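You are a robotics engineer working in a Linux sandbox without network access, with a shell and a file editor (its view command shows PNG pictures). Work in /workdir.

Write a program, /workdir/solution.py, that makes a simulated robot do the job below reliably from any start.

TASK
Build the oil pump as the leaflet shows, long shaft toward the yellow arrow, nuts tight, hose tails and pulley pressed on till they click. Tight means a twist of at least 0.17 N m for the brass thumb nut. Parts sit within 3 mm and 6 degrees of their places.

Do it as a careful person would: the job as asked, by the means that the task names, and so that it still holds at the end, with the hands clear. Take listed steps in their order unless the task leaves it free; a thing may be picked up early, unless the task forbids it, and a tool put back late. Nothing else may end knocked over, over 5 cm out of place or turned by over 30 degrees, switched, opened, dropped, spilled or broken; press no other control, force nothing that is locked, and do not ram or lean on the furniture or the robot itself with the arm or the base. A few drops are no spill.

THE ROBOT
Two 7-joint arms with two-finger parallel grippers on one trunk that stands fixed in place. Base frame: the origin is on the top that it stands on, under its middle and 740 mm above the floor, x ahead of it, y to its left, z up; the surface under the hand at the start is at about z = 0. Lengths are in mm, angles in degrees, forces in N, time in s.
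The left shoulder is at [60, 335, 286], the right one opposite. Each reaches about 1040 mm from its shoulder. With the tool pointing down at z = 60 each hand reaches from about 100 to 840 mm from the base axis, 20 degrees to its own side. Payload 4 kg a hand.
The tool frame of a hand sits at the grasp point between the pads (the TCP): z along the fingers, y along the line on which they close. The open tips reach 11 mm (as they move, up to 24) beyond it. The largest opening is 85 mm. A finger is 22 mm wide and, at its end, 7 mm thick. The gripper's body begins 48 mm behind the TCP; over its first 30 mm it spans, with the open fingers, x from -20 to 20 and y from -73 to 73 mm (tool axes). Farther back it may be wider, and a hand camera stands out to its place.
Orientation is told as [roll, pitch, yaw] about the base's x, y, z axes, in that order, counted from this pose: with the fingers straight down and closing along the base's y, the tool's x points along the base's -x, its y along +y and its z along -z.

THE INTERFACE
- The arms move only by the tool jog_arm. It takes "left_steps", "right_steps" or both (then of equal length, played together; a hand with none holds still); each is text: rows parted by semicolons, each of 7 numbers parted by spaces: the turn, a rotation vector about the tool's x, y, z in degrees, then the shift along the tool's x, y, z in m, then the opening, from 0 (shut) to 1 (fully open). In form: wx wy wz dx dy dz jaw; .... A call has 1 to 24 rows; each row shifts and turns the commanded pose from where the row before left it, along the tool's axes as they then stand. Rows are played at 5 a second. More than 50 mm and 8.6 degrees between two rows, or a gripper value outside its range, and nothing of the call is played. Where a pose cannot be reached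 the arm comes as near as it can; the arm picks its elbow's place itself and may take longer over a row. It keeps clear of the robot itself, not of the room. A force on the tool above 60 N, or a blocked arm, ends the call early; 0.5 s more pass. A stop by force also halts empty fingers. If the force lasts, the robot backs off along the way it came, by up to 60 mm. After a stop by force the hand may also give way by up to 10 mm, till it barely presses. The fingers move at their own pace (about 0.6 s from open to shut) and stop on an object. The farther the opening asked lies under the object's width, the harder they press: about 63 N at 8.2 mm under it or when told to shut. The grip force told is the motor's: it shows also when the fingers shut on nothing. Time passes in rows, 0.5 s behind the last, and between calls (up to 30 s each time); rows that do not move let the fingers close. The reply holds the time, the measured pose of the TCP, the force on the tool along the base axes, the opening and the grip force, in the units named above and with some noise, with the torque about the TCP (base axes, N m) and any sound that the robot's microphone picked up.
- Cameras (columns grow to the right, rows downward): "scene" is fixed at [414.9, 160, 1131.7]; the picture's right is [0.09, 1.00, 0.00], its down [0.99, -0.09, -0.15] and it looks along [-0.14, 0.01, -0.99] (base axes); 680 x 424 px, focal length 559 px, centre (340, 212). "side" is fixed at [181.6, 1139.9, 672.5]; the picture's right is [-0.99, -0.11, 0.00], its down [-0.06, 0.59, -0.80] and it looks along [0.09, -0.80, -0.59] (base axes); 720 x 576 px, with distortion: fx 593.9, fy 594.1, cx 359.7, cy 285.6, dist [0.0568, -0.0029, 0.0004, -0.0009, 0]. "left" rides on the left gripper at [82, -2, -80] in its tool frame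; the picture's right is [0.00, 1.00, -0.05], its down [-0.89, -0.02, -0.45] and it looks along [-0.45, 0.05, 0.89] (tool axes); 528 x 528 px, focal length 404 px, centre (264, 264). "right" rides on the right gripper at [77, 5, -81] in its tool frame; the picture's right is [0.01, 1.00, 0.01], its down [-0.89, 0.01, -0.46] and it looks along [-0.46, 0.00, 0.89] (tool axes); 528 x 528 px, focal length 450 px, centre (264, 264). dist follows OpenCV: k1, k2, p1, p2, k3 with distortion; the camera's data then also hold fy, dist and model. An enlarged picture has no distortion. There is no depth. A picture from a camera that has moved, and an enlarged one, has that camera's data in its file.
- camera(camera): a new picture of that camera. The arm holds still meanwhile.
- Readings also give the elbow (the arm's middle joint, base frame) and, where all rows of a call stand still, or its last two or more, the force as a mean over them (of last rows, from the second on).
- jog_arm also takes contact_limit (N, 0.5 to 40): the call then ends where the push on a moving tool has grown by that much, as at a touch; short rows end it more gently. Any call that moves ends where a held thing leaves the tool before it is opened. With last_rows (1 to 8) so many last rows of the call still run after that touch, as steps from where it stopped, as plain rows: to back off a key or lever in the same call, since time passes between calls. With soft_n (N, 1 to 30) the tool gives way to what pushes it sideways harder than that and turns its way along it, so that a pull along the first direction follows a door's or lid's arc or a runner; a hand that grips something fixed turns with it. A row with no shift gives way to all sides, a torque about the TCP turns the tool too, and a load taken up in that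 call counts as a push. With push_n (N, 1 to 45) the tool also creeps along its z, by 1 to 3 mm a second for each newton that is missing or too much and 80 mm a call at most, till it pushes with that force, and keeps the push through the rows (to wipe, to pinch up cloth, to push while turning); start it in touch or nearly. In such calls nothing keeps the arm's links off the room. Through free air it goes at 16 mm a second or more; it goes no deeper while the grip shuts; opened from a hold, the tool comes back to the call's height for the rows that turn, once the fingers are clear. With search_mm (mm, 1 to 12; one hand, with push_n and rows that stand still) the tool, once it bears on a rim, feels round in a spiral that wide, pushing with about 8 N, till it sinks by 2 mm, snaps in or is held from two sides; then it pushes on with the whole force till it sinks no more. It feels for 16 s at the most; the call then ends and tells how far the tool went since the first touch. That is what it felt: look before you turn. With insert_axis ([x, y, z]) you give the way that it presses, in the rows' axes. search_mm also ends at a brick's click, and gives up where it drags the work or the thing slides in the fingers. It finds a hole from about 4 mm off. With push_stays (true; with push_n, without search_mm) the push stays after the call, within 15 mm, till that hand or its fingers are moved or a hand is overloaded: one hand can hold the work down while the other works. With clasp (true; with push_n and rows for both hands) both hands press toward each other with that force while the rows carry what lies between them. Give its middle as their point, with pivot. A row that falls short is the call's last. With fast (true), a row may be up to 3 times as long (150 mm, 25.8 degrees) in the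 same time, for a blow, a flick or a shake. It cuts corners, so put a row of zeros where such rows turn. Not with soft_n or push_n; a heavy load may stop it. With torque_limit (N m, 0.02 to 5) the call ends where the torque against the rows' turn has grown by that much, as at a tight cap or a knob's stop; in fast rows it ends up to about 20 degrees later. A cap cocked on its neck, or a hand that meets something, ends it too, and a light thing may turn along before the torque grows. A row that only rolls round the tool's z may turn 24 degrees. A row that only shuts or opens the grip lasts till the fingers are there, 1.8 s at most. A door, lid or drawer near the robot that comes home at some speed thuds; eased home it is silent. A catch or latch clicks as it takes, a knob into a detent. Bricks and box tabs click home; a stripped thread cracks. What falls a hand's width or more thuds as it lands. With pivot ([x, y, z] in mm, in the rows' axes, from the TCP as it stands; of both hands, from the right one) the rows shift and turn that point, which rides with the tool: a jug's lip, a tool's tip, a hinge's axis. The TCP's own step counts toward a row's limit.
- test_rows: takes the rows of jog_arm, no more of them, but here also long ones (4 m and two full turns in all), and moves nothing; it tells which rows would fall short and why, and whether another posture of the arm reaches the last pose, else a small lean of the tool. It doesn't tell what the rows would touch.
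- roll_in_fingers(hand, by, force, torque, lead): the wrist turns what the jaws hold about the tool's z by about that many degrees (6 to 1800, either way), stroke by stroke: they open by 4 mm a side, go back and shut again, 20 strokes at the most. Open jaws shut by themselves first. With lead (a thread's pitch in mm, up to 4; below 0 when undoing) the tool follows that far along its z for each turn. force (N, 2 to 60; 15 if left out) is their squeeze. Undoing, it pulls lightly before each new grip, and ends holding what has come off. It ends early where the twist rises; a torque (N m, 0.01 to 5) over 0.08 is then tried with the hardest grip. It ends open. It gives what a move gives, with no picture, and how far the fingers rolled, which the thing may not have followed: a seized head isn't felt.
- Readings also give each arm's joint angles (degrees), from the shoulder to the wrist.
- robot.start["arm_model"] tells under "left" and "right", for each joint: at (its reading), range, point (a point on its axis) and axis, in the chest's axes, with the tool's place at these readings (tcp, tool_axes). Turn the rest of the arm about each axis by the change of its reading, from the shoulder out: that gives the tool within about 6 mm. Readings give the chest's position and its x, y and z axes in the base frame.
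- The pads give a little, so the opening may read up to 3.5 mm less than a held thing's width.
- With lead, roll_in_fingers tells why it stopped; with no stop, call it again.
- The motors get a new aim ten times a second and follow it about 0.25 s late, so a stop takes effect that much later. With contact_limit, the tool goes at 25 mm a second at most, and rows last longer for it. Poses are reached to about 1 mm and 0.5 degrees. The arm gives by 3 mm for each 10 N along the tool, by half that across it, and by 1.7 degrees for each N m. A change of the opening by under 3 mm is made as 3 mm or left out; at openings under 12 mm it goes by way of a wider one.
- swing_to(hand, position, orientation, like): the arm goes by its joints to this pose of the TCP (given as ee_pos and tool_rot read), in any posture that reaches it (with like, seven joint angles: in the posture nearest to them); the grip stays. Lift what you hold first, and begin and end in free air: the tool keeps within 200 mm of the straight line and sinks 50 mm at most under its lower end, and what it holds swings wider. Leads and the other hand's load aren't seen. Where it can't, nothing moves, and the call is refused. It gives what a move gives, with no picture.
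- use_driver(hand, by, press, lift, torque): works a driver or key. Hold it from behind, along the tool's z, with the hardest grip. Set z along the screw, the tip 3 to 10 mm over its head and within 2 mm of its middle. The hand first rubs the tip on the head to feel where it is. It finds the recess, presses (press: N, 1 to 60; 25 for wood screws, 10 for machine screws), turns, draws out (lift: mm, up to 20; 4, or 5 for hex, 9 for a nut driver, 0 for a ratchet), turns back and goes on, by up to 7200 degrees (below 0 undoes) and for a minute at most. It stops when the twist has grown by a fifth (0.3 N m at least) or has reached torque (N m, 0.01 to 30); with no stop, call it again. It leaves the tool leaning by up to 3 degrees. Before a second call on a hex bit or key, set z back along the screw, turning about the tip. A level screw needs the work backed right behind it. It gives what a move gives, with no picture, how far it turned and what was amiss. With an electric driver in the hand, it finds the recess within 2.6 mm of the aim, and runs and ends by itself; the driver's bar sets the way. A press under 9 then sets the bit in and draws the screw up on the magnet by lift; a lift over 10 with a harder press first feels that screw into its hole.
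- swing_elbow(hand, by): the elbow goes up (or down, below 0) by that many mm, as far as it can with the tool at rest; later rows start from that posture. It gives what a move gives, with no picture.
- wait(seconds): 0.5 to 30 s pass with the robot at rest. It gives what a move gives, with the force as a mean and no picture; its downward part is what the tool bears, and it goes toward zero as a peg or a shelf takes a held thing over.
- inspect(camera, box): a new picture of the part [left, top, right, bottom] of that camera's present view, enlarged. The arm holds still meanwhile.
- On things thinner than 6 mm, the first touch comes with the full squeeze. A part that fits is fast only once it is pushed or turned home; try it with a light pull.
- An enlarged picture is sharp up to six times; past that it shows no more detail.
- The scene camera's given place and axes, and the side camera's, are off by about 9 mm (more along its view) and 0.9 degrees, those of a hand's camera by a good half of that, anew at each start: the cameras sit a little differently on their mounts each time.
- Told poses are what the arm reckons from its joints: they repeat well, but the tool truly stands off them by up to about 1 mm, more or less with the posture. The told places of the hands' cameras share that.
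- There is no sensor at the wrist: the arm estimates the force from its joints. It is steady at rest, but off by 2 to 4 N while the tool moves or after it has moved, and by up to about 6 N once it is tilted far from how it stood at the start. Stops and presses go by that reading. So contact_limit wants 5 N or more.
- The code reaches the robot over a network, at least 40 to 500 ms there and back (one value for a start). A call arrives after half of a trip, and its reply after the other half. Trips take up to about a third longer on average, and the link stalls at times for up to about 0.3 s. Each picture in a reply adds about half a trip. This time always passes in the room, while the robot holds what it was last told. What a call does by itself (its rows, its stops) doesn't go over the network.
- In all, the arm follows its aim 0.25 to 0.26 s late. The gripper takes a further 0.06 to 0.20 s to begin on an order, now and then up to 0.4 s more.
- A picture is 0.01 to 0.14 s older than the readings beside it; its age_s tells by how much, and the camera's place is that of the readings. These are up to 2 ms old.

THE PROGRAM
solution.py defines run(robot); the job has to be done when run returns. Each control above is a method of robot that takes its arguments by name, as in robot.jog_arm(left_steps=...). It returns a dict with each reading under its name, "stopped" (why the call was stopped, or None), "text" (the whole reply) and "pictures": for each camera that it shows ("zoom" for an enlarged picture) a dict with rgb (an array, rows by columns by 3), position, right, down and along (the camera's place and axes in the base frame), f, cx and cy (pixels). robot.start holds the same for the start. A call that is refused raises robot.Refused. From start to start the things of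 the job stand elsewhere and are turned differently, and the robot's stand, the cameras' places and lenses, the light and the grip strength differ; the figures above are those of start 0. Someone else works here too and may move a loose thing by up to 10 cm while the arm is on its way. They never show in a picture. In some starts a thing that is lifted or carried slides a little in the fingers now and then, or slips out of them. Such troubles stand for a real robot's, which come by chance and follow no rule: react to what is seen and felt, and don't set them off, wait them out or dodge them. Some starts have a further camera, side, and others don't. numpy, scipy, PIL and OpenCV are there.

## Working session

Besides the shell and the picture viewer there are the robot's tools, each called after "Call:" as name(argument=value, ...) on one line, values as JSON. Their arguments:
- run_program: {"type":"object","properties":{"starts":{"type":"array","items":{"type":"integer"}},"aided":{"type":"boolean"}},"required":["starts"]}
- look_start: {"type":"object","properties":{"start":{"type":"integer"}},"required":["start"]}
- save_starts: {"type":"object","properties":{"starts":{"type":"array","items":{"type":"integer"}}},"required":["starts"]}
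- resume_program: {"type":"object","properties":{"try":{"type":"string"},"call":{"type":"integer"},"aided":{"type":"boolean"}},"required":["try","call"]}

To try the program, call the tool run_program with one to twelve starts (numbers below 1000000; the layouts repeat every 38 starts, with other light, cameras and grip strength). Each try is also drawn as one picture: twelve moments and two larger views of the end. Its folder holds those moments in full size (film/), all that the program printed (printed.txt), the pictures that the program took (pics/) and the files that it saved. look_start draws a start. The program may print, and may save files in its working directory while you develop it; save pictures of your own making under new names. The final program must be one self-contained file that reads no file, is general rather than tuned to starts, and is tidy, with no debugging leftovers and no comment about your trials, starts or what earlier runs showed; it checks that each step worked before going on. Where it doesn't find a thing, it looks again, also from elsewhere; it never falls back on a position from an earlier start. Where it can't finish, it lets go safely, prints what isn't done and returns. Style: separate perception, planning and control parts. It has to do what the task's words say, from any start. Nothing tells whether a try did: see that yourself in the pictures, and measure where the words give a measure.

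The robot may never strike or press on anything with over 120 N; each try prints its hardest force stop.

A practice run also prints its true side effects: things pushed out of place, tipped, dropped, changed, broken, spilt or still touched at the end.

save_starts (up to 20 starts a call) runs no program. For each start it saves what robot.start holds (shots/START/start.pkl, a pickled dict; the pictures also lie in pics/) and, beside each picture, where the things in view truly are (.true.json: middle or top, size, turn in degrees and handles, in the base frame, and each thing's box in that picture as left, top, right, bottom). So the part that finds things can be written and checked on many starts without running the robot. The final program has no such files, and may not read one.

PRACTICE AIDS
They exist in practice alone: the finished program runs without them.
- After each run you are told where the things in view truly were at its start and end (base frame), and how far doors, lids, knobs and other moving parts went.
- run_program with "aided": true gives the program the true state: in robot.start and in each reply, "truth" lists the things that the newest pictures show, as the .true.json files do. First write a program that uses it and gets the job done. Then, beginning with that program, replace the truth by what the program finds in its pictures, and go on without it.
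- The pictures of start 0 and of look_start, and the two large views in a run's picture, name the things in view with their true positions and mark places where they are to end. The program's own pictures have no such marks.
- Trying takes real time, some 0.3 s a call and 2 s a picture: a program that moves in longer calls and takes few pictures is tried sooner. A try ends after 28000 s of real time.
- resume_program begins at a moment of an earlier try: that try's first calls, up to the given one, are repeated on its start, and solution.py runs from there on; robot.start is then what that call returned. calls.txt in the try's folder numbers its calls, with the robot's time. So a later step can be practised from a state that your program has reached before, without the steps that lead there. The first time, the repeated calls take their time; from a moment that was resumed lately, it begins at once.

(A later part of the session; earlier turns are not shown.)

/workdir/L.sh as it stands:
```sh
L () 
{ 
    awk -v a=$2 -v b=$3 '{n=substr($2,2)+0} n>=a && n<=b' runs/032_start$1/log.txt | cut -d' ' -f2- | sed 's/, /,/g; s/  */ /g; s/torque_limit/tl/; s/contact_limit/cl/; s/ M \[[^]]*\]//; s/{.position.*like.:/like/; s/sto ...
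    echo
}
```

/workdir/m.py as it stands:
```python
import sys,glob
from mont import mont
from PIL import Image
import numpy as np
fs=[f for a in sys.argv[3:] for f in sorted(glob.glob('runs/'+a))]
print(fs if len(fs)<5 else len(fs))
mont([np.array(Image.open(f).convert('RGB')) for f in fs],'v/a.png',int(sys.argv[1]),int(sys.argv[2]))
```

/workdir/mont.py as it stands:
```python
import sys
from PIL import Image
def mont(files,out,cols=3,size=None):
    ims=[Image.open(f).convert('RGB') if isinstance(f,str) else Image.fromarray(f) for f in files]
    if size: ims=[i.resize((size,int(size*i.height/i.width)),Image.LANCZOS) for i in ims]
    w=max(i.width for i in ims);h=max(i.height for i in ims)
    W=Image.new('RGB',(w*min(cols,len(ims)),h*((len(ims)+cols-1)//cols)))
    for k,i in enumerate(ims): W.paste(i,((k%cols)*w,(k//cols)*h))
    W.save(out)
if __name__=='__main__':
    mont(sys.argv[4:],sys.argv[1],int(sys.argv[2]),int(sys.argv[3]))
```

View /workdir/runs/039_start2044/film.png

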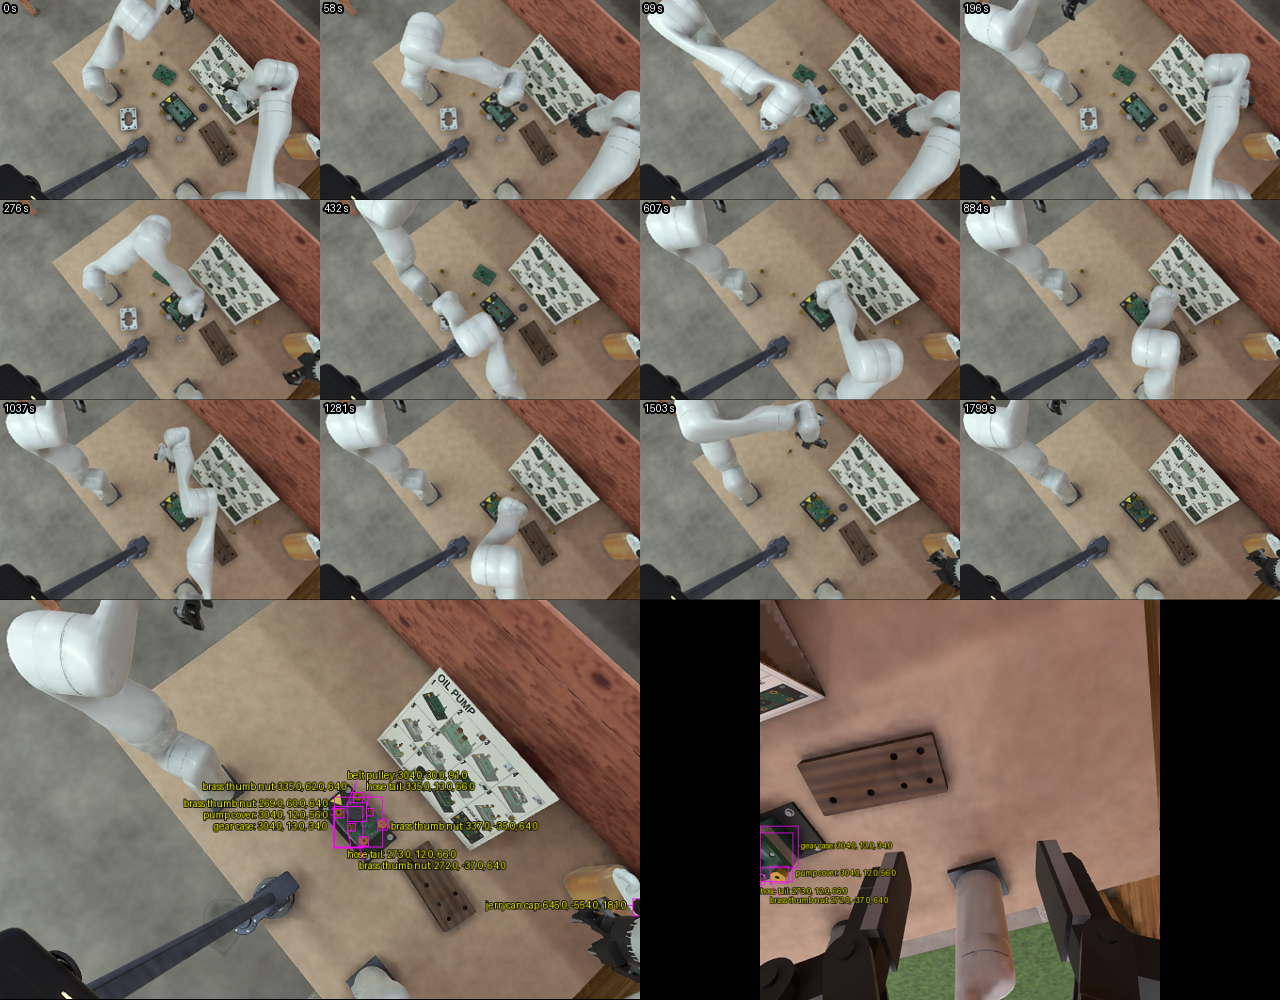

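```bash
cd /workdir; sed -i 's/032/039/' L.sh; . ./L.sh; L 2038 133 174 | cut -c1-175; ls runs/039_start2038/d1[3-8]*.jpg runs/039_start2038/d2[1-7]*.jpg | xargs -n1 basename | tr '\n' ' '; python3 m.py 5 320 '039_start2038/d14[0-9]*.jpg' '039_start2038/d17[0-9]*.jpg' '039_start2038/d187*.jpg' '039_start2038/d2[2-6]*.jpg'
```

```text
#133 jog_ l 11 t 222.6 [213.1,-256.4,133.2] [0.0,0.0,150.1] F [-0.2,0.9,1.2] o 24.0 0.0 q3 8.3 
#134 recognise dowel -> dowel [-0.56 0.53 0.01] ang 0.009 tilt 0.0 score 0.83
#135 jog_ l 2 {'cl': 12} t 224.8 [212.9,-255.8,98.2] [0.0,0.1,150.1] F [-2.1,2.0,-0.2] o 24.0 0.1 q3 7.9 
#136 jog_ l 12 {'cl': 9} t 227.7 [212.7,-255.6,43.5] [0.0,0.1,150.1] F [-0.9,-0.7,1.3] o 24.0 0.0 q3 7.4 
#137 jog_ l 1 t 228.9 [212.7,-255.6,43.4] [0.0,0.1,150.1] F [-0.8,-0.7,1.3] o 9.5 75.9 q3 7.4 
#138 held False [-2.8 -0.33 1.25] [-0.07 -2.3 -0.04] score 0.935
#138 held False [-2.04 0.11 1.39] [-0.06 -2.28 -0.07] score 0.934
#139 jog_ l 6 t 230.8 [212.7,-256.5,68.5] [0.0,0.1,150.1] F [0.0,0.4,1.1] o 9.5 76.0 q3 7.5 
#140 jog_ l 13 t 234.1 [288.5,130.9,92.1] [-0.4,2.4,145.1] F [-3.2,0.4,1.3] o 9.5 76.2 q3 6.5 
#141 held True [-0.03 0.12 -0.02] [ 0.01 -0. 0. ] score 0.808
#142 jog_ l 3 t 235.4 [288.2,130.8,79.1] [0.0,2.7,145.1] F [-1.5,-0.1,-0.5] o 9.5 75.6 q3 5.4 
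#143 pump [0.67 0.08 0.01] score 0.738
#144 jog_ l 1 {'cl': 10} t 236.3 [288.5,131.7,73.9] [0.0,2.7,145.2] F [-0.3,0.8,0.2] o 9.5 75.8 q3 5.1 
#145 jog_ l 6 {'cl': 8} t 237.6 [288.7,131.4,70.2] [0.0,2.3,145.1] F [-2.7,1.1,2.2] o 9.5 75.9 q3 4.9 STOP 4 touch
#146 jog_ l 24 t 243.0 [288.0,131.2,70.1] [0.1,2.4,145.1] F [-2.3,0.1,8.2] o 9.5 75.6 q3 4.6 
#147 jog_ l 1 t 243.8 [288.0,131.1,70.1] [0.0,2.3,145.1] F [-1.3,0.7,0.6] o 9.5 75.6 q3 4.9 
#148 jog_ l 5 {'cl': 8} t 244.9 [288.0,131.2,70.1] [0.0,2.3,145.1] F [-2.8,0.2,1.1] o 9.5 75.7 q3 4.8 STOP 3 touch
#149 jog_ l 2 t 246.0 [287.9,131.3,70.0] [0.0,2.6,145.1] F [-3.3,1.7,10.7] o 9.5 75.9 q3 4.7 
#150 jog_ l 2 t 247.0 [287.8,131.5,70.0] [0.2,2.8,145.1] F [-4.6,2.6,21.2] o 9.5 75.6 q3 4.4 
#151 jog_ l 2 t 248.0 [287.6,131.7,70.0] [0.3,3.1,145.1] F [-4.3,2.7,31.8] o 9.5 75.5 q3 4.2 
#152 jog_ l 2 t 249.0 [287.3,131.9,69.9] [0.3,3.4,145.2] F [-4.3,3.2,42.5] o 9.5 75.2 q3 4.1 
#153 jog_ l 2 t 249.9 [287.3,132.0,69.9] [0.3,3.5,145.1] F [-4.7,3.5,45.2] o 9.5 74.7 q3 4.1 
#154 jog_ l 3 t 251.1 [286.8,132.1,70.0] [0.4,3.5,145.1] F [0.2,0.9,-0.3] o 9.5 75.8 q3 3.9 
#154 lowered False [51.8 1.23 -1.55]
#155 jog_ l 4 t 252.5 [286.9,132.1,92.6] [0.4,3.5,145.1] F [-1.8,1.4,-0.5] o 9.5 75.6 q3 4.9 
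#156 jog_ l 9 t 254.9 [287.2,131.1,92.4] [0.2,2.3,100.1] F [-2.0,1.6,0.8] o 9.5 75.7 q3 -6.6 
#157 held True [0.32 0.07 0.24] [ 0.04 -0. 0. ] score 0.81
#158 jog_ l 3 t 256.2 [286.6,130.8,78.8] [0.2,2.3,100.1] F [-1.4,1.9,-0.8] o 9.2 75.8 q3 -6.3 
#159 pump [ 0.46 -0.01 0.07] score 0.771
#160 jog_ l 1 {'cl': 10} t 257.1 [287.2,130.4,74.2] [0.2,2.2,100.1] F [-0.4,2.0,0.2] o 9.2 75.9 q3 -6.1 
#161 jog_ l 6 {'cl': 8} t 258.5 [288.1,130.4,69.9] [0.2,2.3,100.1] F [-1.0,0.5,0.8] o 9.2 76.1 q3 -6.0 STOP 4 touch
#162 jog_ l 24 t 263.9 [288.1,130.9,69.9] [-0.2,2.4,100.1] F [-1.4,1.9,8.9] o 9.2 75.8 q3 -5.8 
#163 jog_ l 1 t 264.7 [288.1,130.9,69.9] [-0.2,2.4,100.1] F [-1.4,0.7,1.1] o 9.2 75.6 q3 -5.8 
#164 jog_ l 5 {'cl': 8} t 265.8 [288.2,130.8,69.9] [-0.2,2.4,100.1] F [-0.6,0.5,1.2] o 9.2 76.1 q3 -5.9 STOP 3 touch
#165 jog_ l 2 t 266.8 [288.2,130.9,69.9] [-0.3,2.6,100.1] F [-2.1,0.3,10.9] o 9.2 75.8 q3 -6.0 
#166 jog_ l 2 t 267.8 [288.1,130.9,69.8] [-0.5,2.6,100.1] F [-2.8,2.2,21.5] o 9.2 75.2 q3 -5.8 
#167 jog_ l 2 t 268.8 [287.9,130.9,70.0] [-0.7,2.8,100.1] F [-3.4,2.4,31.1] o 9.2 75.7 q3 -5.7 
#168 jog_ l 2 t 269.7 [287.7,131.2,70.0] [-0.9,3.3,100.0] F [-3.4,1.5,40.4] o 9.2 76.2 q3 -6.0 
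#169 jog_ l 2 t 270.7 [287.6,131.3,70.0] [-1.0,3.4,100.1] F [-2.3,3.1,45.7] o 9.2 75.2 q3 -6.0 
#170 jog_ l 3 t 271.9 [287.6,131.3,70.0] [-1.0,3.4,100.1] F [-0.6,1.1,2.5] o 9.2 75.4 q3 -6.1 
#170 lowered False [51.88 -1.16 -1.84]
#171 jog_ l 4 t 273.2 [288.1,131.3,92.8] [-1.0,3.4,100.1] F [-2.4,1.4,-1.3] o 9.2 75.5 q3 -7.2 
#172 jog_ l 14 t 275.8 [287.8,131.9,125.3] [0.2,2.4,178.9] F [-0.5,0.9,2.7] o 0.0 60.9 q3 12.0 STOP 11 (left hand): the held thing left the tool =M 
#173 jog_ l 1 t 276.6 [287.8,131.9,125.3] [0.2,2.3,178.9] F [-0.7,1.0,3.0] o 0.0 60.9 q3 12.0 
#173 PRINT Trying again: the dowel pin slipped out of the fingers.
#174 pump [0.54 0.5 0.05] score 0.723
#174 askew [0.11 0.01 9.91] [11.1 16.95 0.58] score 0.325
#174 seated dowel [-0.03 -0.06 11.57] [ 0.01 -0.01 0. ] score 0.19

d134_dowel_loose.jpg d138_dowel_held.jpg d141_dowel_held.jpg d143_pump.jpg d157_dowel_held.jpg d159_pump.jpg d174_askew.jpg d174_dowel_seat.jpg d174_pump.jpg d176_askew.jpg d176_dowel_seat.jpg d176_pump.jpg d187_watch.jpg d214_dowel_seat.jpg d214_pump.jpg d225_watch.jpg d238_watch.jpg d250_watch.jpg d257_watch.jpg d264_watch.jpg d266_dowel_loose.jpg d274_watch.jpg d278_dowel_loose.jpg 15
```

View /workdir/v/a.png

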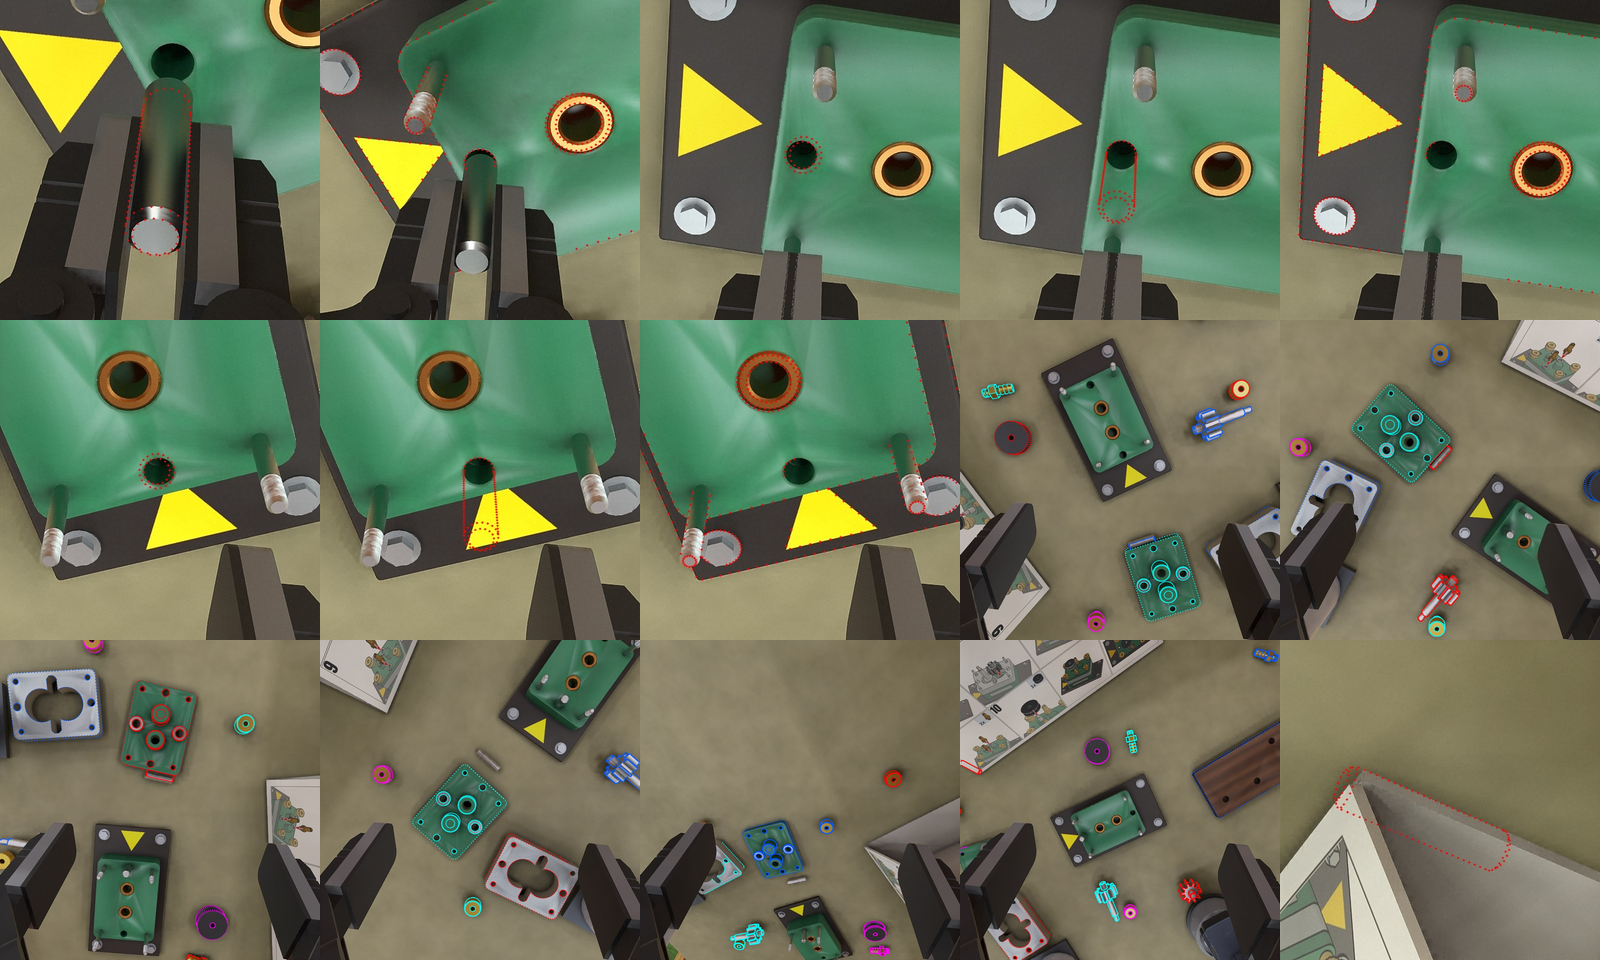

